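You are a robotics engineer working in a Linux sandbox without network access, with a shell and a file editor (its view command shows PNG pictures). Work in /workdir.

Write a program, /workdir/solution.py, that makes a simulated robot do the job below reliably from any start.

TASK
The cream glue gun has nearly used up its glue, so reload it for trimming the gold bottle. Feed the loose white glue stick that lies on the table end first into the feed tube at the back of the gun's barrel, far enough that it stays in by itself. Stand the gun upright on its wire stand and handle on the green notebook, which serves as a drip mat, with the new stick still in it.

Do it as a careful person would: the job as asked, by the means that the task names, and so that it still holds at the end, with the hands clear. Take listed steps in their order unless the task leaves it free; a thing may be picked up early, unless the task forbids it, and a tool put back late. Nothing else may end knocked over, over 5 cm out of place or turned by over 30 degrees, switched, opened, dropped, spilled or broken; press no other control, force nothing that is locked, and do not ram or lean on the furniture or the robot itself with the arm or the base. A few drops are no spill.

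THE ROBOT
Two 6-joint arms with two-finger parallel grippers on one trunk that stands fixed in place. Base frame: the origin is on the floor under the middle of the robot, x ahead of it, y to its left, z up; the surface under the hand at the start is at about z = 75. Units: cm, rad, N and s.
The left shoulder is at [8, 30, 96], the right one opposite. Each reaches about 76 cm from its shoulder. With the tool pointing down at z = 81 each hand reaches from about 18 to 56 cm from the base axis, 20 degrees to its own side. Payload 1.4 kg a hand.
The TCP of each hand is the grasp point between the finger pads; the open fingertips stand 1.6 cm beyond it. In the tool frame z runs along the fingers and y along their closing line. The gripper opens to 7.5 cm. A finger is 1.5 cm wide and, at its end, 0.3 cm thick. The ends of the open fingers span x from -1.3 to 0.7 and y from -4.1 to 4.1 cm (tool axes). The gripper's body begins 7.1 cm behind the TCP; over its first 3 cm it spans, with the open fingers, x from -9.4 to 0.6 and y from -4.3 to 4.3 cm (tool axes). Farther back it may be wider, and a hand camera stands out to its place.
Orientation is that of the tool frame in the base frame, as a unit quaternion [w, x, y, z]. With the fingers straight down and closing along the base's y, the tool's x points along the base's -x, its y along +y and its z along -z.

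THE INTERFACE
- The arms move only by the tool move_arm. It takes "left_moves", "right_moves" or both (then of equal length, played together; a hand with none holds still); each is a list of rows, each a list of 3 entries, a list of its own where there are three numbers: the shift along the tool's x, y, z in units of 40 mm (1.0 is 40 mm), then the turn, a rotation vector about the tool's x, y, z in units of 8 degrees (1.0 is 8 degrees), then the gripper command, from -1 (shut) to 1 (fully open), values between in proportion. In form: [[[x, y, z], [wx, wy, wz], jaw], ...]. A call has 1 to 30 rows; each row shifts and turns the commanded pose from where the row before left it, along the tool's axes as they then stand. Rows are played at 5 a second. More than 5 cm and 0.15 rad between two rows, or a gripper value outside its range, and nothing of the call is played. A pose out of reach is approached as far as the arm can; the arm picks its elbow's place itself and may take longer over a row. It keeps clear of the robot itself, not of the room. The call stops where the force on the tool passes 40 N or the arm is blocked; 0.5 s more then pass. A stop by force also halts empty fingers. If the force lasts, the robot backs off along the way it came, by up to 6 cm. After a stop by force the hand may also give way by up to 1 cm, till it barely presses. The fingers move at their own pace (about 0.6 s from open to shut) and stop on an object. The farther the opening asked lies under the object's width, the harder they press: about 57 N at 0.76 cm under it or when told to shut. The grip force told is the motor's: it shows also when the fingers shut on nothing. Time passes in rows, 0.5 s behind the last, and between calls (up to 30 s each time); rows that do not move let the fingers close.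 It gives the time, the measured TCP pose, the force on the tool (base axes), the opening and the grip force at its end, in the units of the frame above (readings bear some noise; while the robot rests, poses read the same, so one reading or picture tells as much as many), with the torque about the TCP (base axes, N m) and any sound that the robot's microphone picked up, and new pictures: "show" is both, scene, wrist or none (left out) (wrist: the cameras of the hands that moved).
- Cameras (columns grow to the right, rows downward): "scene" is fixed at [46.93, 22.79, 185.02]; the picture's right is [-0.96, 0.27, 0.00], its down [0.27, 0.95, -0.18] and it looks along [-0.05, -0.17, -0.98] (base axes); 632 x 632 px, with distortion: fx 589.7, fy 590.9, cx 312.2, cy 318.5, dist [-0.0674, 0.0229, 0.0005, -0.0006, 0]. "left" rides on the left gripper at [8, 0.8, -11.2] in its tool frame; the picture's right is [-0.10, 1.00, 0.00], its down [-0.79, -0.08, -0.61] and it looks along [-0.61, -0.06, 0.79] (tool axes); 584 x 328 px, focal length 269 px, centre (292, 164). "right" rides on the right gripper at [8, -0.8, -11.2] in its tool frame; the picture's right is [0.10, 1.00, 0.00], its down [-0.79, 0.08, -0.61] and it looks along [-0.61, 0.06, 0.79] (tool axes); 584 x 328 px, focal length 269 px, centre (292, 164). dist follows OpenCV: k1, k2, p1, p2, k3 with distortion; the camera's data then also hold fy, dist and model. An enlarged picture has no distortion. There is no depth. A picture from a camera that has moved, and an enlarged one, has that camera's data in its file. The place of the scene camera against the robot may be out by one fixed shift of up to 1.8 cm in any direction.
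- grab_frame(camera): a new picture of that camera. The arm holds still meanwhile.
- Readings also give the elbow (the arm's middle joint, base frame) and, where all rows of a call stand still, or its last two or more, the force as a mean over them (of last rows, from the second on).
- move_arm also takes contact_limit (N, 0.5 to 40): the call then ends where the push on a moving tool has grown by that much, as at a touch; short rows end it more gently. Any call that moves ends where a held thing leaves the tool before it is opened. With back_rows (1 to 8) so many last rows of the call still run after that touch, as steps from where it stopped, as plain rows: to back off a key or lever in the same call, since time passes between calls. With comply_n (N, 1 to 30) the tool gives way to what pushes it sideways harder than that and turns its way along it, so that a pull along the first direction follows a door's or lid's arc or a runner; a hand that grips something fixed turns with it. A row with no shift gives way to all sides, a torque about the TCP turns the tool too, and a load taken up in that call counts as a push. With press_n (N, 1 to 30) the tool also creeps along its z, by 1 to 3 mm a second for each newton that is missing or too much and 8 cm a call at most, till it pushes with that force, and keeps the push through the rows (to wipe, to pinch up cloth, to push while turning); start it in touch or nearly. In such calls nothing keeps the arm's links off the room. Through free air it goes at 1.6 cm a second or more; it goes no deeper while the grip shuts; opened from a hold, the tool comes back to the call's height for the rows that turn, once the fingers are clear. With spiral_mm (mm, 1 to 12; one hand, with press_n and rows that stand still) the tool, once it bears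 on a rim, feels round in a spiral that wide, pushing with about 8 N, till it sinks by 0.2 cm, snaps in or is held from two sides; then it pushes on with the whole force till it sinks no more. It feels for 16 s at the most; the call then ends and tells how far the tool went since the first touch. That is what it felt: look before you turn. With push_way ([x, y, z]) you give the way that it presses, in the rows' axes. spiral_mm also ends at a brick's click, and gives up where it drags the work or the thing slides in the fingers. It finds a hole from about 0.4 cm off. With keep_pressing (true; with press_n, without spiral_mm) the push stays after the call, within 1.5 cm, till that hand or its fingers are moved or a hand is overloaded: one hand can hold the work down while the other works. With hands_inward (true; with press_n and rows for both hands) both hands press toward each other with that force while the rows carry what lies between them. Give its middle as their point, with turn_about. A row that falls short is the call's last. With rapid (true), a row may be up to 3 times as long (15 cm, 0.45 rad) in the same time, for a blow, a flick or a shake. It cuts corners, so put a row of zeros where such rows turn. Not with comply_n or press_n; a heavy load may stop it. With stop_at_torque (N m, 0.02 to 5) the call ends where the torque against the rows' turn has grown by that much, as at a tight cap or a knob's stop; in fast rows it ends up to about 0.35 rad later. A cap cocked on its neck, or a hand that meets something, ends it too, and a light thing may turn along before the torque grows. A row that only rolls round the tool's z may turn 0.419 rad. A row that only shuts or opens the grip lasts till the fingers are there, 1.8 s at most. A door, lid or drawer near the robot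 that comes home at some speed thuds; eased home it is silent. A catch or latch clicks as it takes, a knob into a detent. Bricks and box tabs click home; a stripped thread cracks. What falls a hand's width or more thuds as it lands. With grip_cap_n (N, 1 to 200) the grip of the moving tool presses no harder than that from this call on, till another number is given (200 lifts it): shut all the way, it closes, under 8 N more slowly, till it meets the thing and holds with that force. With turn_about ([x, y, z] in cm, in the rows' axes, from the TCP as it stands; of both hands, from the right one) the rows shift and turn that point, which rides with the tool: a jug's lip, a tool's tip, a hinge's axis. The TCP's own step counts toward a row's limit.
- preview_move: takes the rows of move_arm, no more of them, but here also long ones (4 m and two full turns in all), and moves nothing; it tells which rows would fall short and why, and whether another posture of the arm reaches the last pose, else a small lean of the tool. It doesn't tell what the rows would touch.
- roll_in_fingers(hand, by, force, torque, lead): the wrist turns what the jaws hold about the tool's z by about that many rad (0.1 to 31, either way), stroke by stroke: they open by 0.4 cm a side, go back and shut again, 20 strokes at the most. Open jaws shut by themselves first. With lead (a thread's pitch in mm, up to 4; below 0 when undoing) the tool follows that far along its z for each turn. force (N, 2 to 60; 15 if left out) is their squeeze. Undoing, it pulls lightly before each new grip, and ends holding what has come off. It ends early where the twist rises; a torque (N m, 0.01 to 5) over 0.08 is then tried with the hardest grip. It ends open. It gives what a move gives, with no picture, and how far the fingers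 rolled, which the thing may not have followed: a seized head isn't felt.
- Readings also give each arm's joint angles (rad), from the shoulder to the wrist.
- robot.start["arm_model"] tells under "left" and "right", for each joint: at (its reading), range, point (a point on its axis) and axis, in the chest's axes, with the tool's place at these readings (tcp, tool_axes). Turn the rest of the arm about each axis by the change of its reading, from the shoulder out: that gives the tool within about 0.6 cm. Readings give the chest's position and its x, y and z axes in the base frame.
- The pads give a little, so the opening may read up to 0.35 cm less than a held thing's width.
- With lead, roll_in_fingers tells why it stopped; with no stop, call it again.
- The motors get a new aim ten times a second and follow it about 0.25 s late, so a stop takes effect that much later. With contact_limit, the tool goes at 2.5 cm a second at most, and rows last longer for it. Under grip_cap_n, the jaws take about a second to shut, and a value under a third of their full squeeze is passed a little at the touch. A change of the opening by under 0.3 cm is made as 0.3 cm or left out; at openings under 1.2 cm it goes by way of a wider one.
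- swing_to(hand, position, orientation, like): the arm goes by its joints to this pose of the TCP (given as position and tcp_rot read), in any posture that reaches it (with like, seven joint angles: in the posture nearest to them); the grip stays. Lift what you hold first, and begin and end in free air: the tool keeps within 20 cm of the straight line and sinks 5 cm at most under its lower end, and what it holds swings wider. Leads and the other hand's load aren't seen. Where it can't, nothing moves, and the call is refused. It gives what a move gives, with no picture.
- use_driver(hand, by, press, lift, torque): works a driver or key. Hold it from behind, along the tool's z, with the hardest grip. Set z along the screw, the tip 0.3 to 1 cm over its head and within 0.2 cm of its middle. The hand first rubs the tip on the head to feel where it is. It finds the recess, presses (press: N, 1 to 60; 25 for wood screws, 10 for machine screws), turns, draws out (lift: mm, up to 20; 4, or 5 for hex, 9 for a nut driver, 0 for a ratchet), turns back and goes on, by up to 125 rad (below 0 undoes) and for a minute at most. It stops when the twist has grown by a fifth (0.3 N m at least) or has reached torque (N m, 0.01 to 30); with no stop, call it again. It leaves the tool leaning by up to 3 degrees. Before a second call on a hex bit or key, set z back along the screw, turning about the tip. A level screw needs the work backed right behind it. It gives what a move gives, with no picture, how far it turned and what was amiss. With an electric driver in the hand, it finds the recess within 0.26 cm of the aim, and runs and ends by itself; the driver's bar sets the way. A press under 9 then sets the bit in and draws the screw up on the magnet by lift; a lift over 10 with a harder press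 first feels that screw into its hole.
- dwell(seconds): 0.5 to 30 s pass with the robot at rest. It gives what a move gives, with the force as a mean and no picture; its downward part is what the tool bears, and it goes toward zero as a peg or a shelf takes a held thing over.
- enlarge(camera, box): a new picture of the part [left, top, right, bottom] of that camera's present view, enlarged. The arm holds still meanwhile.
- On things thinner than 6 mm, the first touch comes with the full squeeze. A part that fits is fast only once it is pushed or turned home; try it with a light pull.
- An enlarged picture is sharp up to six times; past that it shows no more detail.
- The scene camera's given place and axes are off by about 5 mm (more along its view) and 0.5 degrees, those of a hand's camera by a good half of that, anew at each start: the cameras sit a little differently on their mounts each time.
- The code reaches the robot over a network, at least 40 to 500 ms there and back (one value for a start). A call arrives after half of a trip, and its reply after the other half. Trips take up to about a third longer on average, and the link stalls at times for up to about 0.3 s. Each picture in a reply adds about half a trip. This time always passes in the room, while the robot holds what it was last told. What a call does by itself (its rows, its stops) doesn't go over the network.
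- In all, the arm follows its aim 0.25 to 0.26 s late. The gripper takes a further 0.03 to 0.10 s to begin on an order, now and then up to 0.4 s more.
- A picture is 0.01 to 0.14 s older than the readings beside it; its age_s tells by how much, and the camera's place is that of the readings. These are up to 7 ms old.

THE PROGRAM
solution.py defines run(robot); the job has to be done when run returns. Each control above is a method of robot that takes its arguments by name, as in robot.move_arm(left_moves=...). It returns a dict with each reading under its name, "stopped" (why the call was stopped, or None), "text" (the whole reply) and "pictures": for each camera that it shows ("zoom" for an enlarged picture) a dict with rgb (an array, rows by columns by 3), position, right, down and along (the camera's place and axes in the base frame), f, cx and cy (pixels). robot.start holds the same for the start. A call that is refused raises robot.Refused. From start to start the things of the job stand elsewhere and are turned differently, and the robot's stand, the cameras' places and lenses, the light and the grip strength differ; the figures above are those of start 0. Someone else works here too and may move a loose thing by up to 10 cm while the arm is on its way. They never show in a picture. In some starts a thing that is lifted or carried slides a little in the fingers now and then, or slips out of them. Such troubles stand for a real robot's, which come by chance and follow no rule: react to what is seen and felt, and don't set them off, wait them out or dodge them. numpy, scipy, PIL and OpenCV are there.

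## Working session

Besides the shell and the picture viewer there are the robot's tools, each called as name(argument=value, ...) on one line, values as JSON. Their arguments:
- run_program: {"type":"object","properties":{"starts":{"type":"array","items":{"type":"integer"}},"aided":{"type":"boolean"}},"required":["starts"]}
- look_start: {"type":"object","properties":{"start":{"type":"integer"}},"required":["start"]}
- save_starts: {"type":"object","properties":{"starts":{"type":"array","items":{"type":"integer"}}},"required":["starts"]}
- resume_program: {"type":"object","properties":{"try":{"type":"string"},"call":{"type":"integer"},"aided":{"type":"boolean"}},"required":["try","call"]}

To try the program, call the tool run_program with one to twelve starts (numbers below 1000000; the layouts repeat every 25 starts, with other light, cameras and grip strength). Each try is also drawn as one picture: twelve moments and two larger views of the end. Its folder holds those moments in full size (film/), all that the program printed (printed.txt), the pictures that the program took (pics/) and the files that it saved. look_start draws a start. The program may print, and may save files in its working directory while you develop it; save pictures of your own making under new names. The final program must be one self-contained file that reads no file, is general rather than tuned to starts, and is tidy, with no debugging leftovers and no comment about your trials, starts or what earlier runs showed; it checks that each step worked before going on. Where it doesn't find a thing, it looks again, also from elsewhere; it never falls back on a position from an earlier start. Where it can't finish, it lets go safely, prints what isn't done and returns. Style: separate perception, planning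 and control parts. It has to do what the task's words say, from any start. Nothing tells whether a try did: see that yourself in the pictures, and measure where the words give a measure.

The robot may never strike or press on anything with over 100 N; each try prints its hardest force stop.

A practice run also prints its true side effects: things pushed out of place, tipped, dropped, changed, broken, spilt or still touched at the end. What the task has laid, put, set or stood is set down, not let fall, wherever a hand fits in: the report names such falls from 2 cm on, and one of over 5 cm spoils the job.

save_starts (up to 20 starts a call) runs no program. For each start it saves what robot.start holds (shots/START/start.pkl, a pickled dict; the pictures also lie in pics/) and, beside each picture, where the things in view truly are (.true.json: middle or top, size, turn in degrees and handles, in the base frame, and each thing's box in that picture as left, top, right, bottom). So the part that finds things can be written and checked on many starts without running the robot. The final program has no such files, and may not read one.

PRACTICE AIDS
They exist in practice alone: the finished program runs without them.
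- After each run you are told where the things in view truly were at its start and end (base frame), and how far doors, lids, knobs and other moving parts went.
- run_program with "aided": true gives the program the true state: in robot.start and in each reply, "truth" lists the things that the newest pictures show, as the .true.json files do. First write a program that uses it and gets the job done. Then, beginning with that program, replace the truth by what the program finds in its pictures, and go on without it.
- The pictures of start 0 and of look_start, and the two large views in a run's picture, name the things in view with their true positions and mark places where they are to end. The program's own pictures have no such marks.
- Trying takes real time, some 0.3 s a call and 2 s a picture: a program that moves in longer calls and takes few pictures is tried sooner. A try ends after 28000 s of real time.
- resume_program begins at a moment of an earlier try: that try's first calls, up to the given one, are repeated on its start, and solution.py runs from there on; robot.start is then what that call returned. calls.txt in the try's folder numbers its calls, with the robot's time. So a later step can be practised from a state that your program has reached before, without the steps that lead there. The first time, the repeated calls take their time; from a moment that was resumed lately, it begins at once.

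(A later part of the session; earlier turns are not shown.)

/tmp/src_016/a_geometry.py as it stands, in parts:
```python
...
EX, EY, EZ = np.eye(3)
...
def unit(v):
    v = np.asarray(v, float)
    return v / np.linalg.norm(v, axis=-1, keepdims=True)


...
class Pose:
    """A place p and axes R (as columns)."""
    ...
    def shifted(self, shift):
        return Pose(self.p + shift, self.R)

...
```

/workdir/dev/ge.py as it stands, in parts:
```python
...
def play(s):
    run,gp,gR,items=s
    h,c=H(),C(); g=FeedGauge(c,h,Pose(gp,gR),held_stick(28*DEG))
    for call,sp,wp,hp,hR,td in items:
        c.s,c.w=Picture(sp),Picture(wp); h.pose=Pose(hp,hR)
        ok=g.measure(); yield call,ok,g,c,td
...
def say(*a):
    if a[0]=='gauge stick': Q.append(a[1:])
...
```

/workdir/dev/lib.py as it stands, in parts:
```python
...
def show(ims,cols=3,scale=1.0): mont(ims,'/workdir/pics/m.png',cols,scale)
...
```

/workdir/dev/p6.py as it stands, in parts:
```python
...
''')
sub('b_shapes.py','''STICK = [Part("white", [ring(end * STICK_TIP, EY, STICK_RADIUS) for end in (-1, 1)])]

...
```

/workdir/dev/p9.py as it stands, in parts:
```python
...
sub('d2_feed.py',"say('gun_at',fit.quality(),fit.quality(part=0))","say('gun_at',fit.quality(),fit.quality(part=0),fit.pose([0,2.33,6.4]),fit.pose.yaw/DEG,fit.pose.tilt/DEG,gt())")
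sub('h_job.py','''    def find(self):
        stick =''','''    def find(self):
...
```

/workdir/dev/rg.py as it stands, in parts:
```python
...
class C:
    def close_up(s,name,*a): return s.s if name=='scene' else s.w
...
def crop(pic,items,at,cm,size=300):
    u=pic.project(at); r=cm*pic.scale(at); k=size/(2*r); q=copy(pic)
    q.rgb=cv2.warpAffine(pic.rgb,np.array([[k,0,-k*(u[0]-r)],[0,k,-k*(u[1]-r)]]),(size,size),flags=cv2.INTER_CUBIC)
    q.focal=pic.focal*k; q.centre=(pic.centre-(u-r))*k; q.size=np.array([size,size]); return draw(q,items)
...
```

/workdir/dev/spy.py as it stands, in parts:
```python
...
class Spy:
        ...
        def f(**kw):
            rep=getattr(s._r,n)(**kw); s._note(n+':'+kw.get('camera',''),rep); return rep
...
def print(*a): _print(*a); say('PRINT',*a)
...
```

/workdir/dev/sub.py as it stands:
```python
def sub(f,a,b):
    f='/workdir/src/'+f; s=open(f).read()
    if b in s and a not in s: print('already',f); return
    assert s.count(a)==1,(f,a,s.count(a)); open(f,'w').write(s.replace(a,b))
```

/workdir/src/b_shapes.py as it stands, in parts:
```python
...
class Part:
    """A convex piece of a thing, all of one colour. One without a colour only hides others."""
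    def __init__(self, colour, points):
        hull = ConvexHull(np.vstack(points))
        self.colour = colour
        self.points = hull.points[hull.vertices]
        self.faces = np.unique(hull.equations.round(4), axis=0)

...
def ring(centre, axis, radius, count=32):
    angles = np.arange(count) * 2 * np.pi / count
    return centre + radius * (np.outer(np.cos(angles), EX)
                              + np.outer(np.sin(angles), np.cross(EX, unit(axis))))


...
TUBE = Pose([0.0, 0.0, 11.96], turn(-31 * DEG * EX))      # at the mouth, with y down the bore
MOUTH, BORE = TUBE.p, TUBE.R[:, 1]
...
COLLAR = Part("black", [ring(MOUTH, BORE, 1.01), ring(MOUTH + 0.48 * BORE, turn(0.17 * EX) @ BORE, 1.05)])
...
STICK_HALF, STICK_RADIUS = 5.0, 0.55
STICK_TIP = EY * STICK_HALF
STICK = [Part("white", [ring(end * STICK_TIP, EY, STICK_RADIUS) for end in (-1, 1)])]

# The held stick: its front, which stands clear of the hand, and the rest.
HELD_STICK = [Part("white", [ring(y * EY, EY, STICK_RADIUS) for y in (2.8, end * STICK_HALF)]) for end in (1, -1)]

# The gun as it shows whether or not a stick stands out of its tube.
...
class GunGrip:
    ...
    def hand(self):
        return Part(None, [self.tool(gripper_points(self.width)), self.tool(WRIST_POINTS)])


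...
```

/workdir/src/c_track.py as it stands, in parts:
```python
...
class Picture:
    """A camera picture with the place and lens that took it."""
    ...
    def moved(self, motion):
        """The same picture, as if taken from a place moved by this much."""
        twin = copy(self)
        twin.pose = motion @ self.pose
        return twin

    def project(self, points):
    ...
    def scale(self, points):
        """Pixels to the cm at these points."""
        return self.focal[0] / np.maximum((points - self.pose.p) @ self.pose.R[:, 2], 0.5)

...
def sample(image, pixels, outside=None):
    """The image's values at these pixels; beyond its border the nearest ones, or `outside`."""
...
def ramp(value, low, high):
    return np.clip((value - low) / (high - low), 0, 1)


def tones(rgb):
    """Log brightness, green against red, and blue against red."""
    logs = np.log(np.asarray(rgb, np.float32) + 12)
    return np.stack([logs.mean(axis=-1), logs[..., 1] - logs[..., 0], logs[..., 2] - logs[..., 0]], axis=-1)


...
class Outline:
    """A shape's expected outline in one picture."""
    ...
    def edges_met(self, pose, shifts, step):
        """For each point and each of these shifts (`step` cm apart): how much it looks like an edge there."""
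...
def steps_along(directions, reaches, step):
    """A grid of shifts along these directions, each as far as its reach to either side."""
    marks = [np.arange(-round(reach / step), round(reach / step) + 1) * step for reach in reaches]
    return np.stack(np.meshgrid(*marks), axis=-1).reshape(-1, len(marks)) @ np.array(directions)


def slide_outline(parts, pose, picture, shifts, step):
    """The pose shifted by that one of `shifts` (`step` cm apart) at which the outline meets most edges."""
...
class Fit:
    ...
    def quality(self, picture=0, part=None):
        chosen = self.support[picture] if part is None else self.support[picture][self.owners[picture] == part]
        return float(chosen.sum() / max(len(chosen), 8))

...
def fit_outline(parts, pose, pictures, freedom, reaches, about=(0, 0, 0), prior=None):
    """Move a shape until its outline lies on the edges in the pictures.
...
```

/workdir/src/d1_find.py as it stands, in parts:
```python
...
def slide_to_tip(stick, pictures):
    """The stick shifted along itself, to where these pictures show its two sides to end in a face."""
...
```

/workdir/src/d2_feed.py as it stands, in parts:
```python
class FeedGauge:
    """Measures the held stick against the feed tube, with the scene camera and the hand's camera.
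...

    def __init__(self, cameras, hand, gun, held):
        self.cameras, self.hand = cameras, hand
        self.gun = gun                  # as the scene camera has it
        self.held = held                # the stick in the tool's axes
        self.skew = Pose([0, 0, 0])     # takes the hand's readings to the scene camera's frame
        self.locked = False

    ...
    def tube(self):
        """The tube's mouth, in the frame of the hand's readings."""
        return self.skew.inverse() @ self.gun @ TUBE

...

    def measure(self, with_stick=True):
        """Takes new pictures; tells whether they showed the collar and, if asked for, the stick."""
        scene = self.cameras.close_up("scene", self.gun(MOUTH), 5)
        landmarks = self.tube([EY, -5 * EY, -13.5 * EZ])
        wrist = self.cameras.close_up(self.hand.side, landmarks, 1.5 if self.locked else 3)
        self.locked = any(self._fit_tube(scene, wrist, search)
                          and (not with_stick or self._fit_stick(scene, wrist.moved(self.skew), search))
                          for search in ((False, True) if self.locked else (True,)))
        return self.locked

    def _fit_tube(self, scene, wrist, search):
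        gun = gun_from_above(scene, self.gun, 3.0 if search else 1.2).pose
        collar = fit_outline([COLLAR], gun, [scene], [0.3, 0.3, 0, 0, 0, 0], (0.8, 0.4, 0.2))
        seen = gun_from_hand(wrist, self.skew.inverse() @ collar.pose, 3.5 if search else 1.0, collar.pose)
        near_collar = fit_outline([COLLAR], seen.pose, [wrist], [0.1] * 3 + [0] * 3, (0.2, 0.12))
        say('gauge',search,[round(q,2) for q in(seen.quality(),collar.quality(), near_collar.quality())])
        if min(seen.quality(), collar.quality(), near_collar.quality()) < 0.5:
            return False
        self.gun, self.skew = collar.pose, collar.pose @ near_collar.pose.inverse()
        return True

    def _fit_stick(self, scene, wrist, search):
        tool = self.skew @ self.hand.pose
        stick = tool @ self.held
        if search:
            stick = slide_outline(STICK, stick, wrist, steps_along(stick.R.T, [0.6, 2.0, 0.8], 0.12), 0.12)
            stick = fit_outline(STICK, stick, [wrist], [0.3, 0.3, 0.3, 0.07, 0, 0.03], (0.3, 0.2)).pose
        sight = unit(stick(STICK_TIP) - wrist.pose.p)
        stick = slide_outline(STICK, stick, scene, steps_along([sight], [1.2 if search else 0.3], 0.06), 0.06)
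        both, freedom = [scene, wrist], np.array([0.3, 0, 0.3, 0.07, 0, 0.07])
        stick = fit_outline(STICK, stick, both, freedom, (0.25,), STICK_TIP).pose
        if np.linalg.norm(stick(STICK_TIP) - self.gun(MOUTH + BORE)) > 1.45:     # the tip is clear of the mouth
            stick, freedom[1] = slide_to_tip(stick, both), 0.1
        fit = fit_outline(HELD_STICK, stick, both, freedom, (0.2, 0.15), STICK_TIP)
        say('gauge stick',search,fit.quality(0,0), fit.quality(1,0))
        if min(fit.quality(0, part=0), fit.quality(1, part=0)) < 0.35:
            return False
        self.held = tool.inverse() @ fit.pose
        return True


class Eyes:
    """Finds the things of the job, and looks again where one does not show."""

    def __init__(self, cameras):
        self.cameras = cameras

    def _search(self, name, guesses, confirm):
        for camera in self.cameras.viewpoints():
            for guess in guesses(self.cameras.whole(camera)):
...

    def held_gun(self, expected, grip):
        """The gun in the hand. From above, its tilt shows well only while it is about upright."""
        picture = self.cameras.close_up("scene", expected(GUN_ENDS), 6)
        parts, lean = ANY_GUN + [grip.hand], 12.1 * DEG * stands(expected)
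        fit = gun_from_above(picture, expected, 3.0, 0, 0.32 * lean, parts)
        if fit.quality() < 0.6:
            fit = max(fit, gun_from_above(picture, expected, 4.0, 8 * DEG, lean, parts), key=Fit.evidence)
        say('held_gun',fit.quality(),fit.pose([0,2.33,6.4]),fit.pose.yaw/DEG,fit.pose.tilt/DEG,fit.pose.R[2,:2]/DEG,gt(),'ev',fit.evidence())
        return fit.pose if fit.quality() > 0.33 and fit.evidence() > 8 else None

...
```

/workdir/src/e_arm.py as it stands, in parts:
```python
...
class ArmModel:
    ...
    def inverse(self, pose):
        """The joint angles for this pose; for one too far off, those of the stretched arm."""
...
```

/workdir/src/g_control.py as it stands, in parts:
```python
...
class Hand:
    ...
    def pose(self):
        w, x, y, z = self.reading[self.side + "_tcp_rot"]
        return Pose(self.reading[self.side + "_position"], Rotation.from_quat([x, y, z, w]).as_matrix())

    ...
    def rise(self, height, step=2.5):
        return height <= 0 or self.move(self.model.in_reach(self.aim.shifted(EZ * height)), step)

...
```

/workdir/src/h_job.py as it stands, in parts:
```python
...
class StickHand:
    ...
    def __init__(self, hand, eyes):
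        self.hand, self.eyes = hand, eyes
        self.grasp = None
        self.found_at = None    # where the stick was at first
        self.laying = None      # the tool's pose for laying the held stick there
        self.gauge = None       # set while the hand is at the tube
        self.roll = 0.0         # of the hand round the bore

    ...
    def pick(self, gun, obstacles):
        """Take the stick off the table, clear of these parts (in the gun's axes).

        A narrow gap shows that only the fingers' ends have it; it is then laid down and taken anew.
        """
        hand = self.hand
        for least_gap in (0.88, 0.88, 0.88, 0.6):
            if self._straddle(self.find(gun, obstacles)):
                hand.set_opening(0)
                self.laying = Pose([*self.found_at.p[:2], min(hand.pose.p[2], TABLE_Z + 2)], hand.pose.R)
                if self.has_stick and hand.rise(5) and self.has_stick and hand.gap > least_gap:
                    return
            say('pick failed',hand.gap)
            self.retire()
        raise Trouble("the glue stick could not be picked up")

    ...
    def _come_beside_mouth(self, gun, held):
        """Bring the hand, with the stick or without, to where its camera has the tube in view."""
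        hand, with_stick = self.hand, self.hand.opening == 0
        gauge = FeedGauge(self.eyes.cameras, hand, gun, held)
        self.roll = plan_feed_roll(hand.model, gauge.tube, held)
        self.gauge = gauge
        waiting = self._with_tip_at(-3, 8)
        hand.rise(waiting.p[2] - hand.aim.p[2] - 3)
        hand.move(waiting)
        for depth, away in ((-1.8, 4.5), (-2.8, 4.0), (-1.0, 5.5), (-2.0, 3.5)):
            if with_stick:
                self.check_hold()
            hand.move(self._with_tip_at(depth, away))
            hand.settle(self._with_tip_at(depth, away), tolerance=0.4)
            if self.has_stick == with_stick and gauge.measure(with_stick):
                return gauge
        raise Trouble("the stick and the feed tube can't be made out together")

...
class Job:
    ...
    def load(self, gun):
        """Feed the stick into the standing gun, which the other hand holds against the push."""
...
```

View /workdir/pics/m.png

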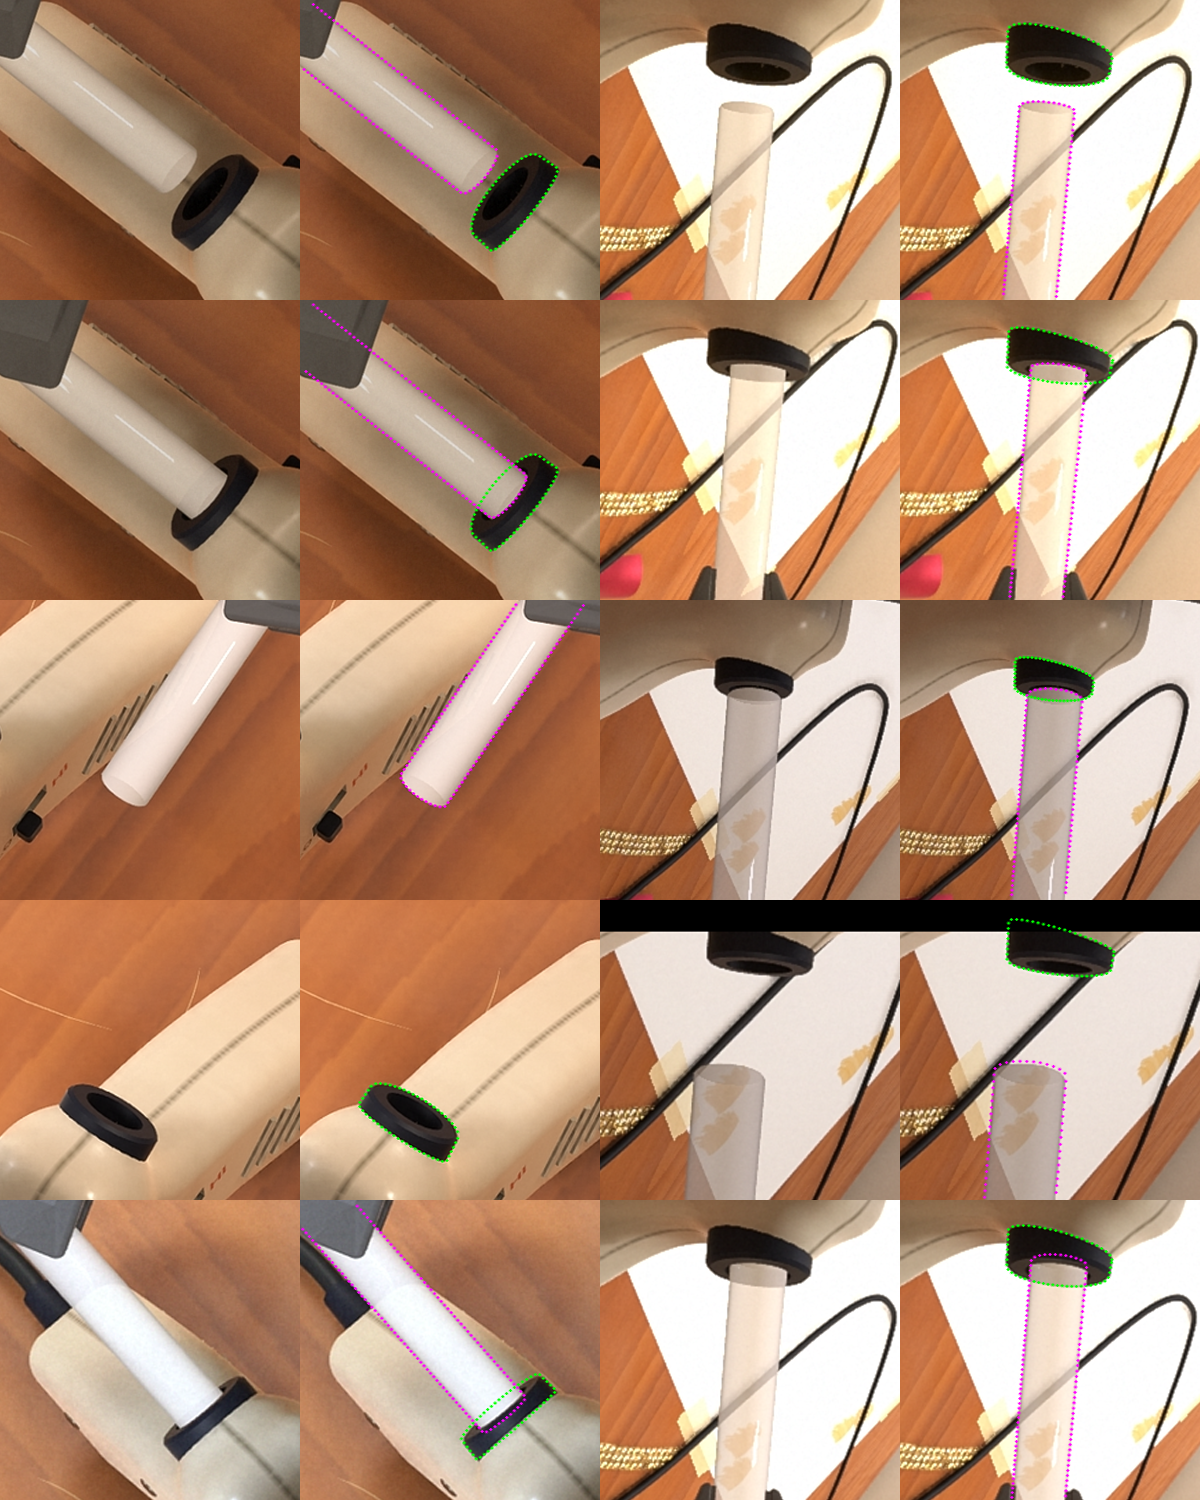

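```bash
cd /workdir/dev; export OMP_NUM_THREADS=1 OPENBLAS_NUM_THREADS=1; cat > /tmp/p2.py <<'EOF'
exec(open('/workdir/dev/sub.py').read())
sub('b_shapes.py','''# The held stick: its front, which stands clear of the hand, and the rest.
HELD_STICK = [Part("white", [ring(y * EY, EY, STICK_RADIUS) for y in (2.8, end * STICK_HALF)]) for end in (1, -1)]
''','''# The held stick in three stretches. The first is hidden neither by the hand nor by the tube's mouth.
HELD_STICK = [Part("white", [ring(y * EY, EY, STICK_RADIUS) for y in stretch])
              for stretch in ((2.6, 4.5), (4.5, STICK_HALF), (-STICK_HALF, 2.6))]
''')
s=open('/workdir/src/d2_feed.py').read()
a=s.index('    def measure('); b=s.index('    def _fit_tube(')
s=s[:a]+'''    def measure(self, with_stick=True):
        """Takes new pictures; tells whether they showed the collar and, if asked for, the stick.

        The stick may vanish against white ground. As it rides with the hand's camera, an earlier
        picture of that camera then serves as well.
        """
        scene = self.cameras.close_up("scene", self.gun(MOUTH), 5)
        landmarks = self.tube([EY, -5 * EY, -13.5 * EZ])
        wrist = self.cameras.close_up(self.hand.side, landmarks, 1.5 if self.locked else 3)
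        searches = (False, True) if self.locked else (True,)
        self.locked = any(self._fit_tube(scene, wrist, search) for search in searches)
        if self.locked and with_stick:
            views = wrist.moved(self.hand.pose.inverse()), self.view
            self.locked = any(self._fit_stick(scene, view, search) for view in views for search in searches)
        return self.locked

'''+s[b:]
a=s.index('    def _fit_stick('); b=s.index('class Eyes')
s=s[:a]+'''    def _fit_stick(self, scene, view, search):
        tool = self.skew @ self.hand.pose
        stick, wrist = tool @ self.held, view.moved(tool)
        aside, deep, up = self.tip
        tip_shows = deep < -0.4 or np.hypot(aside, up) > 1.5
        if search:
            shifts = steps_along(stick.R.T, [0.6, 2.0 * tip_shows, 0.8], 0.12)
            stick = slide_outline(STICK, stick, wrist, shifts, 0.12)
            stick = fit_outline(STICK, stick, [wrist], [0.3, 0, 0.3, 0.07, 0, 0.03], (0.3, 0.2)).pose
        sight = unit(stick(STICK_TIP) - wrist.pose.p)
        stick = slide_outline(STICK, stick, scene, steps_along([sight], [1.2 if search else 0.3], 0.06), 0.06)
        freedom = np.array([0.3, 0, 0.3, 0.07, 0, 0.07])
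        stick = fit_outline(STICK, stick, [scene, wrist], freedom, (0.25,), STICK_TIP).pose
        if tip_shows:
            stick, freedom[1] = slide_to_tip(stick, [scene, wrist]), 0.1
        fit = fit_outline(HELD_STICK, stick, [scene, wrist], freedom, (0.2, 0.15), STICK_TIP)
        say('gauge stick',view is self.view,search,fit.quality(0,0), fit.quality(1,0))
        if fit.quality(0, part=0) < 0.3 or fit.quality(1, part=0) < 0.5:
            return False
        self.held, self.view = tool.inverse() @ fit.pose, view
        return True


'''+s[b:]
s=s.replace('''    def __init__(self, cameras, hand, gun, held):''','''    def __init__(self, cameras, hand, gun, held, view):''').replace('''        self.skew = Pose([0, 0, 0])  ''','''        self.view = view                # the hand's last picture that showed it well, in the tool's axes
        self.skew = Pose([0, 0, 0])  ''')
s=s.replace('''    def held_gun(self''','''    def view_of_held_stick(self, hand, held):
        """The hand's picture of the stick in its fingers, in the tool's axes."""
        picture = self.cameras.close_up(hand.side, (hand.pose @ held)([[0, 0, 0], STICK_TIP]), 2.5)
        return picture.moved(hand.pose.inverse())

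    def held_gun(self''')
open('/workdir/src/d2_feed.py','w').write(s)
sub('h_job.py','''                if self.has_stick and hand.rise(5) and self.has_stick and hand.gap > least_gap:
                    return
''','''                if self.has_stick and hand.rise(5) and self.has_stick and hand.gap > least_gap:
                    self.view = self.eyes.view_of_held_stick(hand, self.grasp.held)
                    return
''')
sub('h_job.py','''        self.gauge = None       # set while''','''        self.view = None        # the hand's picture of the stick as it was picked up
        self.gauge = None       # set while''')
sub('h_job.py','FeedGauge(self.eyes.cameras, hand, gun, held)','FeedGauge(self.eyes.cameras, hand, gun, held, self.view)')
EOF
python3 /tmp/p2.py
sed -i 's/held_stick(28\*DEG))$/held_stick(28*DEG),Picture(items[0][2]).moved(Pose(items[0][3],items[0][4]).inverse()))/' ge.py
python3 ge.py b
```

```text
0 016_start25 ++++ [-0.03 -0.06 -0.03] 99/82 77/76 79/80 78/80
1 016_start26 ++++++ [-0.1  -0.04  0.02 -0.04  0.  ] 79/81 96/72 85/78 83/76 89/77 87/75
2 016_start27 ++++ [-0.07 -0.06 -0.01] 71/82 87/83 87/83 81/82
3 016_start28 +++++ [-0.12 -0.09 -0.06 -0.01] 82/78 89/78 89/79 86/80 89/78
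4 016_start29 ++++ [ 0.   -0.05 -0.07] 79/81 99/69 93/78 86/80
5 016_start30 ++++ [-0.11 -0.01  0.05] 77/82 88/83 88/80 88/77
6 016_start31 ++++ [-0.04 -0.03 -0.12] 98/73 88/68 66/61 76/83
7 016_start32 ++++ [-0.04 -0.01 -0.1 ] 99/81 92/66 93/80 90/79
8 016_start33 ++++ [-0.08 -0.11 -0.13] 77/84 94/82 87/82 85/78
9 016_start34 +++++ [-0.01 -0.01 -0.09 -0.04] 99/78 64/78 71/86 60/80 74/85
10 016_start35 ++++ [-0.   -0.05  0.05] 99/83 83/83 71/82 80/79
11 016_start36 ++++ [-0.08 -0.05 -0.12] 99/81 78/77 78/80 85/81
12 018_start50 ++++ [-0.03 -0.08 -0.04] 98/82 70/85 65/77 71/78
13 018_start51 ++++ [-0.05 -0.07 -0.04] 73/81 94/81 87/81 85/80
14 018_start52 ++++ [0.01 0.03 0.07] 89/81 99/82 91/79 73/80
15 018_start53 ++++ [-0.05 -0.07 -0.05] 84/78 88/64 77/77 75/84
16 018_start54 ++++ [-0.06 -0.05 -0.04] 99/88 97/71 91/78 91/80
17 018_start55 - [] 13/8
18 018_start55 ++++ [ 0.02 -0.01  0.02] 78/84 96/81 98/80 87/78
19 018_start56 ++++ [-0.02 -0.04 -0.05] 91/88 82/80 85/84 88/88
20 018_start57 +++ [ 0.05 -0.01] 99/72 89/78 88/82
21 018_start58 ++ [1.24] 93/81 98/91
22 018_start58 ++++ [-0.04 -0.02 -0.05] 94/81 83/80 80/80 82/78
23 018_start59 ++++++ [-0.07 -0.12 -0.06 -0.12 -0.01] 85/78 99/82 82/82 70/77 98/83 71/80
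24 021_start50 ++++ [-0.09 -0.05 -0.  ] 98/82 70/81 62/79 72/77
25 021_start52 ++++ [-0.03 -0.05  0.01] 88/81 97/81 96/79 72/80
26 021_start53 ++++ [nan nan nan] 92/57 77/82 81/65 73/62
27 021_start54 ++++ [-0.02 -0.03 -0.05] 98/88 97/75 88/76 89/81
28 021_start55 - [] 6/8
29 021_start56 ++++ [-0.1  -0.17 -0.01] 89/86 75/79 83/83 86/84
30 021_start57 +++ [-0.06 -0.01] 98/81 90/81 88/81
31 021_start57 ++++ [-0.09 -0.1   0.01] 62/69 77/82 82/72 81/64
32 021_start58 +++++ [-0.05 -0.05  0.   -0.05] 93/81 86/85 81/80 81/81 76/82
33 021_start59 ++++ [-0.01 -0.03  0.03] 84/76 97/78 79/83 73/81
34 025_start51 ++++ [nan nan nan] 96/80 90/87 98/87 88/82
35 027_start51 ++++ [-0.04 -0.03 -0.06] 84/78 92/79 78/80 72/78
36 028_start79 ++++ [-0.03 -0.05 -0.  ] 97/84 69/78 69/74 76/87
37 028_start80 ++++ [-0.1  -0.04  0.01] 98/74 86/52 84/55 85/52
38 028_start81 ++++ [-0.06 -0.02 -0.04] 98/87 72/83 53/82 79/80
39 028_start82 ++++ [-0.14 -0.13 -0.06] 99/82 68/79 68/81 79/80
40 028_start83 ++++ [-0.04 -0.1  -0.11] 99/80 56/77 64/80 80/80
41 028_start84 ++++ [-0.05 -0.02  0.02] 90/58 99/84 99/81 93/82
42 028_start85 ++++ [-0.02 -0.01 -0.02] 99/83 88/82 88/77 86/82
43 028_start86 ++++ [-0.08 -0.04 -0.03] 95/79 76/81 62/80 55/80
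44 028_start87 ++++ [-0.09 -0.11 -0.05] 98/64 69/82 70/84 74/81
45 033_start16 ++++ [-0.   -0.04 -0.07] 99/80 79/81 77/82 87/85
46 033_start24 ++++ [-0.03 -0.02 -0.03] 72/85 97/67 94/80 87/79
47 033_start253 ++++ [ 0.06  0.06 -0.01] 74/78 99/79 99/80 95/76
48 033_start264 ++++ [-0.   -0.05 -0.06] 78/79 97/86 92/82 78/87
49 034_start105 ++++ [-0.07 -0.03 -0.04] 73/82 91/76 85/76 84/72
50 034_start126 ++++ [ 0.    0.03 -0.08] 86/63 77/74 76/75 59/75
51 034_start136 ++++ [-0.1  -0.01 -0.11] 99/58 67/66 64/60 83/73
52 034_start213 --- [0.48 0.24] 75/1 85/0 84/1
53 034_start213 ------ [ 0.1  -0.05  0.08  0.06  0.19] 68/9 95/9 98/8 97/9 97/9 90/7
54 034_start213 ------ [-0.03 -0.05 -0.1  -0.11 -0.1 ] 71/9 97/9 98/8 98/8 99/9 98/9
55 034_start213 ------ [-0.01  0.08  0.1   0.06  0.03] 17/18 99/9 98/8 98/9 98/9 98/8
56 034_start213 --- [0.4  0.34] 74/0 94/0 94/0
57 034_start213 ------ [0.2  0.14 0.1  0.13 0.15] 71/45 96/44 97/44 96/44 97/43 89/46
58 034_start217 ++++ [-0.06 -0.11 -0.12] 81/81 98/81 98/79 87/79
59 034_start223 ++++++ [-0.04 -0.   -0.   -0.08 -0.05] 89/63 84/77 89/71 76/65 93/73 77/70
60 034_start223 ++++++ [ 0.79  0.02 -0.02 -0.07 -0.04] 89/71 85/84 94/76 91/66 79/66 80/64
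61 034_start244 ++++ [-0.03  0.01 -0.01] 98/59 93/72 87/73 92/61
62 034_start253 ++++ [-0.03 -0.08 -0.07] 75/69 99/80 98/75 95/69
63 034_start255 ++++ [ 0.04  0.06 -0.03] 84/76 98/71 98/72 96/64
64 034_start264 ++++ [ 0.   -0.01 -0.05] 79/61 96/82 95/83 80/85
65 034_start292 ++++++ [ 0.08 -0.03 -0.02 -0.    0.02] 99/76 82/74 84/80 87/71 87/80 79/68
66 034_start292 ++++++ [-0.02 -0.06  0.02 -0.02 -0.04] 99/70 79/73 81/70 86/76 82/77 80/73
67 034_start349 ++++ [ 0.05 -0.05  0.02] 99/84 78/68 73/80 62/78
n 185 median -0.03626079537308158 mad 0.02613031960718537 p95 0.09116337664850462 fails 32 56.61157178878784
```

```bash
cd /workdir/dev; export OMP_NUM_THREADS=1 OPENBLAS_NUM_THREADS=1
cat > de.py <<'EOF'
exec(open('/workdir/dev/rg.py').read())
D=pickle.load(open('/workdir/dev/depth.pkl','rb'))
Q=[]
def say(*a): Q.append(a)
def ev(f,tol=0.25):
    E=[]
    for k,(run,call,pd,gp,gR,td) in enumerate(D):
        Q.clear(); d=f(Picture(pd),Pose(gp,gR))
        E.append((td,np.nan if d is None else d,Q[-1][1] if Q else 0))
        if (td>0.5)!=(d is not None) or (d is not None and abs(d-td)>tol): print(k,run,call,'true %.2f'%td,d,Q[-1][1:-1] if Q else '')
    E=np.array(E); p=E[:,0]>0.5; e=E[p,1]-E[p,0]
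    print('pos',p.sum(),'median',np.nanmedian(e),'mad',np.nanmedian(np.abs(e-np.nanmedian(e))),'score pos',np.sort(E[p,2])[:10],'neg',np.sort(E[~p,2]))
    return E
if __name__=='__main__': ev(depth_in_tube)
EOF
python3 de.py
```

```text
37 018_start51 72 true 3.97 4.299999999999995 (np.float32(1.0), np.float64(4.299999999999995))
70 021_start53 201 true -15.73 4.099999999999994 (np.float32(1.0), np.float64(4.099999999999994))
84 021_start57 184 true 3.86 3.5499999999999945 (np.float32(1.0), np.float64(3.5499999999999945))
95 025_start51 355 true -0.73 4.199999999999995 (np.float32(1.0), np.float64(4.199999999999995))
99 027_start51 74 true 3.83 4.099999999999994 (np.float32(1.0), np.float64(4.099999999999994))
109 028_start81 92 true 3.91 3.4999999999999947 (np.float32(1.0), np.float64(3.4999999999999947))
110 028_start81 121 true 3.95 3.5499999999999945 (np.float32(0.8133795), np.float64(3.5499999999999945))
122 028_start85 111 true 3.90 3.649999999999994 (np.float32(0.9971342), np.float64(3.649999999999994))
128 028_start87 118 true 3.86 4.249999999999995 (np.float32(0.9754751), np.float64(4.249999999999995))
131 033_start16 111 true 3.79 3.3499999999999943 (np.float32(0.9958676), np.float64(3.3499999999999943))
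134 033_start24 112 true 3.90 4.249999999999995 (np.float32(1.0), np.float64(4.249999999999995))
155 034_start217 89 true 3.84 4.199999999999995 (np.float32(1.0), np.float64(4.199999999999995))
156 034_start217 116 true 3.90 4.299999999999995 (np.float32(0.74846613), np.float64(4.299999999999995))
162 034_start244 120 true 3.93 0.24999999999999112 (np.float32(0.78042346), np.float64(0.24999999999999112))
164 034_start244 223 true -10210.60 1.749999999999993 (np.float32(0.93662906), np.float64(1.749999999999993))
pos 117 median 0.02593274925161726 mad 0.08014242463447552 score pos [0.71 0.75 0.75 0.78 0.81 0.87 0.94 0.96 0.97 0.97] neg [0.   0.   0.   0.   0.   0.   0.   0.   0.   0.   0.   0.   0.   0.   0.   0.   0.   0.   0.   0.   0.   0.   0.   0.   0.01 0.01 0.01 0.01 0.01 0.01 0.01 0.01 0.01 0.01 0.01 0.01 0.02 0.02 0.02
 0.02 0.02 0.02 0.02 0.02 0.02 0.03 0.03 0.04 0.04 0.04 0.04 0.04 0.04 0.05 0.05 0.05 0.05 0.08 0.09 0.1  0.11 0.94 1.   1.  ]
```

```bash
cd /workdir/dev; export OMP_NUM_THREADS=1 OPENBLAS_NUM_THREADS=1; cat > de2.py <<'EOF'
__name__='x'
exec(open('de.py').read())
def end_scores(stick,picture,shifts,back=1.0):
    rim = Outline(STICK, stick, picture, 0.2)
    behind = STICK_HALF - rim.places[:, 1]
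    face, sides = behind < 1e-3, (behind >= 1e-3) & (behind < back)
    here, beyond = (rim.edges_met(stick, shifts + ahead * stick.R[:, 1], 0.08) for ahead in (0, back+.2))
    return here[face].mean(axis=0), (here - beyond)[sides].mean(axis=0)
def parts(picture, gun):
    tube = gun @ TUBE
    lengths = np.arange(1.0, 2 * STICK_HALF, 0.05)
    blurred = cv2.GaussianBlur(picture.rgb.astype(np.float32), (0, 0), 0.08 * picture.scale(tube.p))
    hues = tones(blurred) * np.float32([0.25, 1, 1])
    across = unit(np.cross(tube.R[:, 1], tube.p - picture.pose.p))
    bands = []
    for aside, slant in product((-0.15, 0, 0.15), np.arange(-0.1, 0.11, 0.02)):
        spine = tube(np.outer(-lengths, EY)) + np.outer(aside + slant * lengths, across)
        left, *inner, right = (sample(hues, picture.project(spine + x * across)) for x in (-0.8, -0.3, 0, 0.3, 0.8))
        light, green, blue = np.transpose([inner[0] - left, inner[2] - right])
        contrast = np.maximum(blue - green, light - 0.075).min(axis=1)
        own = np.median(inner, axis=0)
        unlike = np.linalg.norm(own - np.median(own[lengths < 4], axis=0), axis=1)
        bands.append((ramp(contrast, 0.015, 0.045) * ramp(unlike, 0.3, 0.15),spine))
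    band,spine = max(bands, key=lambda b:b[0][lengths<5.5].sum())
    y=unit(spine[-1]-spine[0]); R=np.column_stack([unit(across-y*(y@across)),y,np.cross(unit(across-y*(y@across)),y)])
    stick=Pose(spine[0]-.5*y,R)   # tip at 5.5
    fit=fit_outline(STICK+[Part(None,[stick.inverse()(gun(p.points)) for p in (COLLAR,)]+[stick.inverse()(gun(ring(MOUTH+7*BORE,BORE,2)))])],stick,[picture],[.3,0,0,0,0,.05],(.35,.2))
    return band,lengths,fit
C_=[]
for k,(run,call,pd,gp,gR,td) in enumerate(D):
    pic,gun=Picture(pd),Pose(gp,gR)
    band,lengths,fit=parts(pic,gun)
    shifts=np.outer(lengths-5.5,fit.pose.R[:,1])
    C_.append((k,run,td,band,fit.quality(),*end_scores(fit.pose,pic,shifts),fit.pose.p,fit.pose.R))
pickle.dump((lengths,C_),open('/tmp/de2.pkl','wb'))
EOF
python3 de2.py; cat > de3.py <<'EOF'
import pickle,numpy as np
np.set_printoptions(precision=2,suppress=True,linewidth=200)
L,C=pickle.load(open('/tmp/de2.pkl','rb'))
P=[c for c in C if c[2]>.5]
print(np.sort([c[4] for c in P])[:8],np.sort([c[4] for c in C if c[2]<.5])[-10:])
for wf,ws,wb in((1,0,0),(1,1,0),(1,.5,0),(1,.5,.2),(1,.5,.5),(1,1,.5),(1,0,.5),(0,0,1)):
    e=np.array([10-L[(wf*c[5]+ws*c[6]+wb*np.cumsum(c[3]-.5)*.05).argmax()]-c[2] for c in P])
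    print(wf,ws,wb,'med %.2f mad %.3f'%(np.median(e),np.median(np.abs(e-np.median(e)))),[(P[i][0],round(float(e[i]),2)) for i in np.where(np.abs(e-np.median(e))>.3)[0]])
EOF
python3 de3.py
```

```text
[0.14 0.19 0.32 0.33 0.36 0.37 0.44 0.46] [0.23 0.23 0.24 0.24 0.26 0.4  0.46 0.47 0.79 0.88]
1 0 0 med -0.03 mad 0.057 [(62, -0.64), (148, -2.39), (155, -1.44), (162, 0.67)]
1 1 0 med -0.07 mad 0.068 [(31, -0.45), (109, -1.16), (162, 0.62), (176, 0.97)]
1 0.5 0 med -0.07 mad 0.067 [(31, -0.45), (162, 0.67), (176, 0.97)]
1 0.5 0.2 med -0.08 mad 0.060 [(31, -0.45), (162, 0.62), (176, 0.97)]
1 0.5 0.5 med -0.08 mad 0.062 [(31, -0.45), (162, 0.62), (176, 0.97)]
1 1 0.5 med -0.08 mad 0.060 [(31, -0.45), (162, 0.62), (176, 0.97)]
1 0 0.5 med -0.08 mad 0.060 [(62, -0.64), (162, -2.08), (176, 0.97)]
0 0 1 med -0.09 mad 0.070 [(74, 1.71), (84, -0.41), (86, 0.61), (87, 0.53), (89, 0.25), (110, -0.5), (116, 0.26), (130, 0.36), (158, 0.39), (162, -2.33), (176, 0.72)]
```

```bash
cd /workdir/dev; export OMP_NUM_THREADS=1 OPENBLAS_NUM_THREADS=1; cat > v2.py <<'EOF'
import sys
__name__='x'
exec(open('de.py').read())
L,C_=pickle.load(open('/tmp/de2.pkl','rb'))
ims=[]
low=[c[0] for c in sorted([c for c in C_ if c[2]>.5],key=lambda c:c[4])[:5]]
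for k in [31,162,176,109]+low:
    run,call,pd,gp,gR,td=D[k]; pic=Picture(pd); gun=Pose(gp,gR); c=C_[k]
    st=Pose(c[7],c[8]); st=st.shifted(st.R[:,1]*(10-td-5.5))
    ims.append(crop(pic,[(STICK,st),([COLLAR],gun)],gun(MOUTH-4*BORE),5,400)); print(k,run,call,td,c[4])
show(ims,3)
EOF
python3 v2.py
```

```text
31 016_start36 88 3.8019234326531937 0.6204991313584401
162 034_start244 120 3.9265396424136716 0.18696964847351294
176 034_start292 499 3.728377858761119 0.3217599720956773
109 028_start81 92 3.905885749219987 0.3579377087735769
62 021_start50 179 4.186477381376509 0.13786792086667923
162 034_start244 120 3.9265396424136716 0.18696964847351294
176 034_start292 499 3.728377858761119 0.3217599720956773
125 028_start86 109 3.9542096753828533 0.33036344170372534
109 028_start81 92 3.905885749219987 0.3579377087735769
```

View /workdir/pics/m.png

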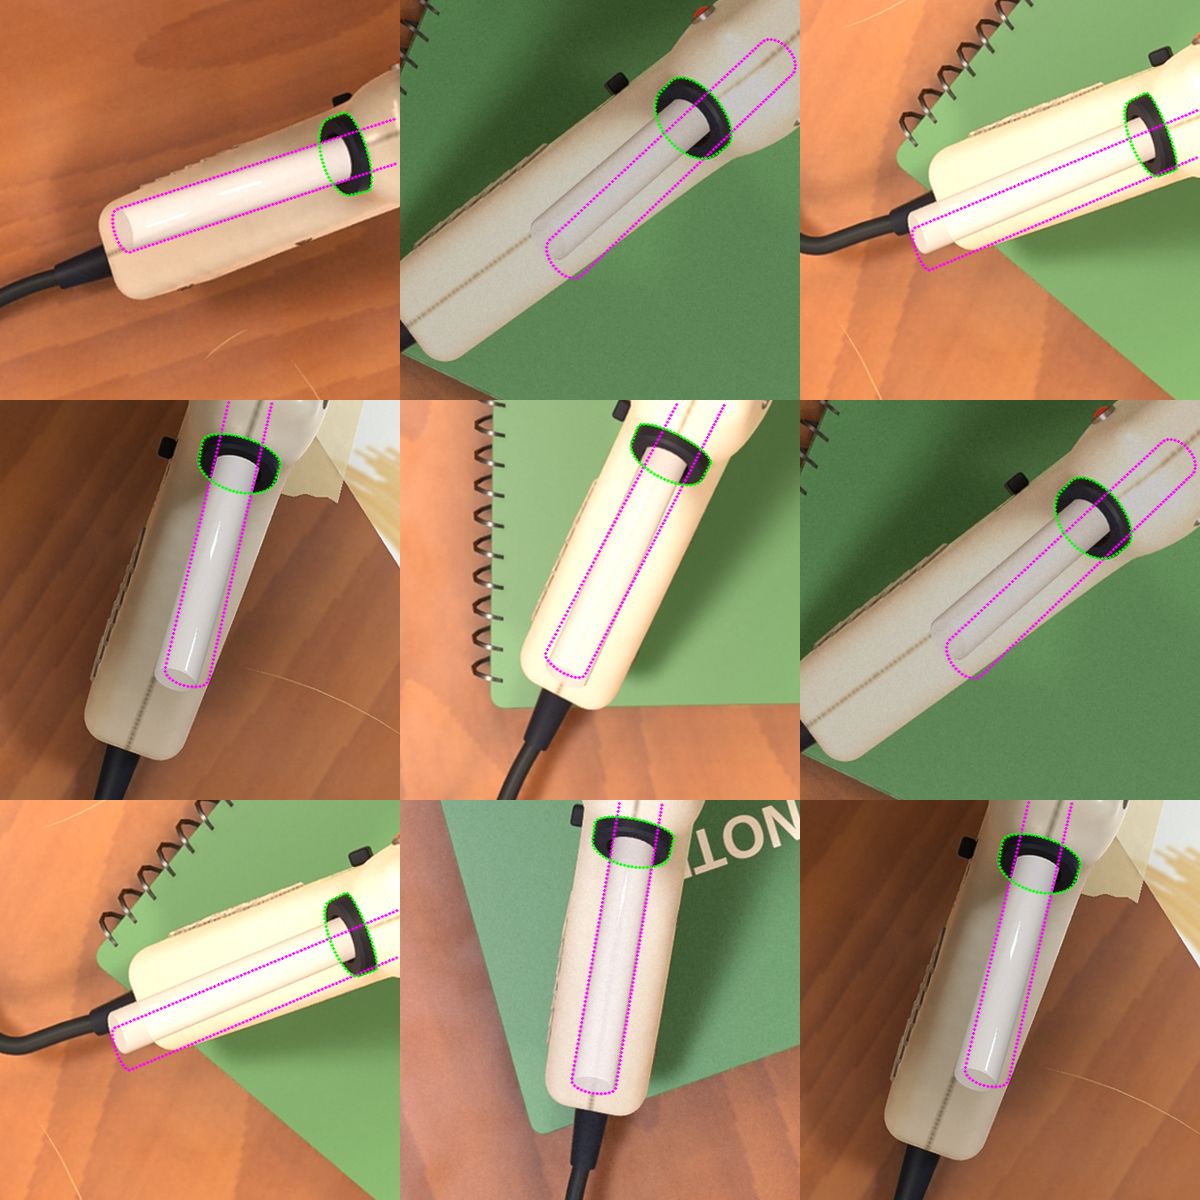

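```bash
cd /workdir/dev; export OMP_NUM_THREADS=1 OPENBLAS_NUM_THREADS=1; cat > de4.py <<'EOF'
__name__='x'
exec(open('de.py').read())
def parts(picture, gun):
    tube, step = gun @ TUBE, 0.05
    lengths, asides = np.arange(1.0, 2 * STICK_HALF+.5, step), np.arange(-20, 21) * step
    hues = tones(cv2.GaussianBlur(picture.rgb.astype(np.float32), (0, 0), 0.03 * picture.scale(tube.p)))
    across = unit(np.cross(tube.R[:, 1], tube.p - picture.pose.p))
    def strip(aside, slant):
        spine = tube(np.outer(-lengths, EY)) + np.outer(aside + slant * lengths, across)
        return sample(hues, picture.project(spine[:, None] + asides[:, None] * across))
    def rims(s):
        g=np.linalg.norm(np.gradient(np.median(s[lengths < 5],axis=0),axis=0),axis=-1)
        return (g[8:11]@[.5,1,.5])*(g[30:33]@[.5,1,.5])
    best=max(product(np.arange(-.15,.16,.05), np.arange(-0.1, 0.11, 0.01)),key=lambda a:rims(strip(*a)))
    sight=unit(tube(-6*EY)-picture.pose.p)
    return strip(*best),best,abs(sight@tube.R[:,1]),lengths
C_=[]
for k,(run,call,pd,gp,gR,td) in enumerate(D):
    s,b,c,lengths=parts(Picture(pd),Pose(gp,gR)); C_.append((k,td,s,b,c))
pickle.dump((lengths,C_),open('/tmp/de4.pkl','wb'))
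P=[c for c in C_ if c[1]>.5]
print(np.array([c[3] for c in P]).T); print(np.sort([c[4] for c in P]))
def rgb(s):
    r=s[...,0]-(s[...,1]+s[...,2])/3
    return np.clip(np.exp(np.stack([r,r+s[...,1],r+s[...,2]],-1))-12,0,255).astype(np.uint8)
ims=[]
for c in P:
    im=np.ascontiguousarray(rgb(c[2]).transpose(1,0,2)); x=int((10-c[1]-1)/.05); im[:4,x]=(255,0,255); im[-4:,x]=(255,0,255)
    cv2.putText(im,str(c[0]),(160,12),0,.35,(0,0,255)); ims.append(im)
show(ims,6,1.2)
EOF
time python3 de4.py
```

```text
[[-0.05  0.   -0.05  0.    0.15 -0.05  0.   -0.05 -0.05 -0.05 -0.15  0.    0.05  0.   -0.1  -0.1  -0.05  0.    0.    0.1  -0.05 -0.05  0.1  -0.05  0.05  0.05  0.15 -0.05 -0.05  0.1   0.1   0.05
   0.    0.    0.05 -0.05 -0.15 -0.1  -0.05  0.    0.05  0.1   0.05  0.05  0.05 -0.15 -0.1   0.1   0.1  -0.15 -0.05 -0.05 -0.05  0.   -0.1  -0.05 -0.05 -0.05 -0.05 -0.15  0.05 -0.15  0.05  0.05
   0.05  0.    0.05 -0.05 -0.1   0.05 -0.1   0.    0.    0.05  0.    0.    0.05  0.05  0.05 -0.15 -0.05  0.05 -0.05 -0.05 -0.05  0.1   0.15  0.    0.    0.    0.   -0.05  0.   -0.1   0.1  -0.05
   0.    0.1   0.1   0.1  -0.05  0.05  0.    0.    0.15  0.1   0.15  0.    0.    0.05  0.    0.   -0.1  -0.05  0.    0.05 -0.15]
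 [ 0.04 -0.   -0.03  0.05 -0.    0.03  0.02  0.02  0.03 -0.03  0.01  0.03 -0.01 -0.01  0.07  0.05 -0.02 -0.03  0.03  0.01 -0.01 -0.02 -0.04  0.08 -0.07 -0.   -0.01 -0.01  0.01 -0.03 -0.02 -0.01
  -0.05  0.03  0.03  0.03  0.06  0.05 -0.02 -0.   -0.01 -0.02  0.02  0.02  0.02 -0.   -0.   -0.    0.03  0.05  0.02  0.02  0.03 -0.08  0.03  0.03  0.03  0.04  0.04  0.08  0.01 -0.02 -0.02 -0.
  -0.07  0.02 -0.03 -0.04 -0.05 -0.    0.06 -0.   -0.01  0.02 -0.   -0.01  0.01  0.02 -0.   -0.04 -0.03 -0.01 -0.01 -0.07 -0.05 -0.02  0.03  0.02  0.01  0.01  0.01  0.02 -0.    0.06  0.01 -0.01
  -0.01  0.02  0.02 -0.04 -0.   -0.01  0.01  0.04  0.01 -0.    0.01 -0.    0.01  0.01  0.03  0.03 -0.02 -0.    0.01 -0.01  0.07]]
[0.   0.03 0.05 0.05 0.05 0.08 0.09 0.09 0.1  0.1  0.1  0.15 0.15 0.16 0.17 0.17 0.17 0.17 0.18 0.18 0.18 0.18 0.19 0.19 0.19 0.19 0.2  0.2  0.21 0.22 0.22 0.23 0.25 0.26 0.26 0.26 0.26 0.26 0.26
 0.26 0.26 0.27 0.27 0.28 0.28 0.28 0.29 0.29 0.29 0.3  0.31 0.31 0.31 0.31 0.32 0.32 0.32 0.32 0.32 0.32 0.33 0.33 0.33 0.33 0.35 0.36 0.36 0.36 0.36 0.37 0.37 0.37 0.38 0.38 0.38 0.38 0.39 0.39
 0.4  0.4  0.4  0.4  0.4  0.4  0.4  0.41 0.41 0.43 0.44 0.44 0.45 0.45 0.45 0.47 0.47 0.48 0.48 0.49 0.5  0.5  0.5  0.51 0.51 0.52 0.52 0.53 0.54 0.54 0.56 0.56 0.57 0.57 0.57 0.63 0.64 0.7  0.75]
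real	0m16.938s
user	0m16.120s
sys	0m0.715s
```

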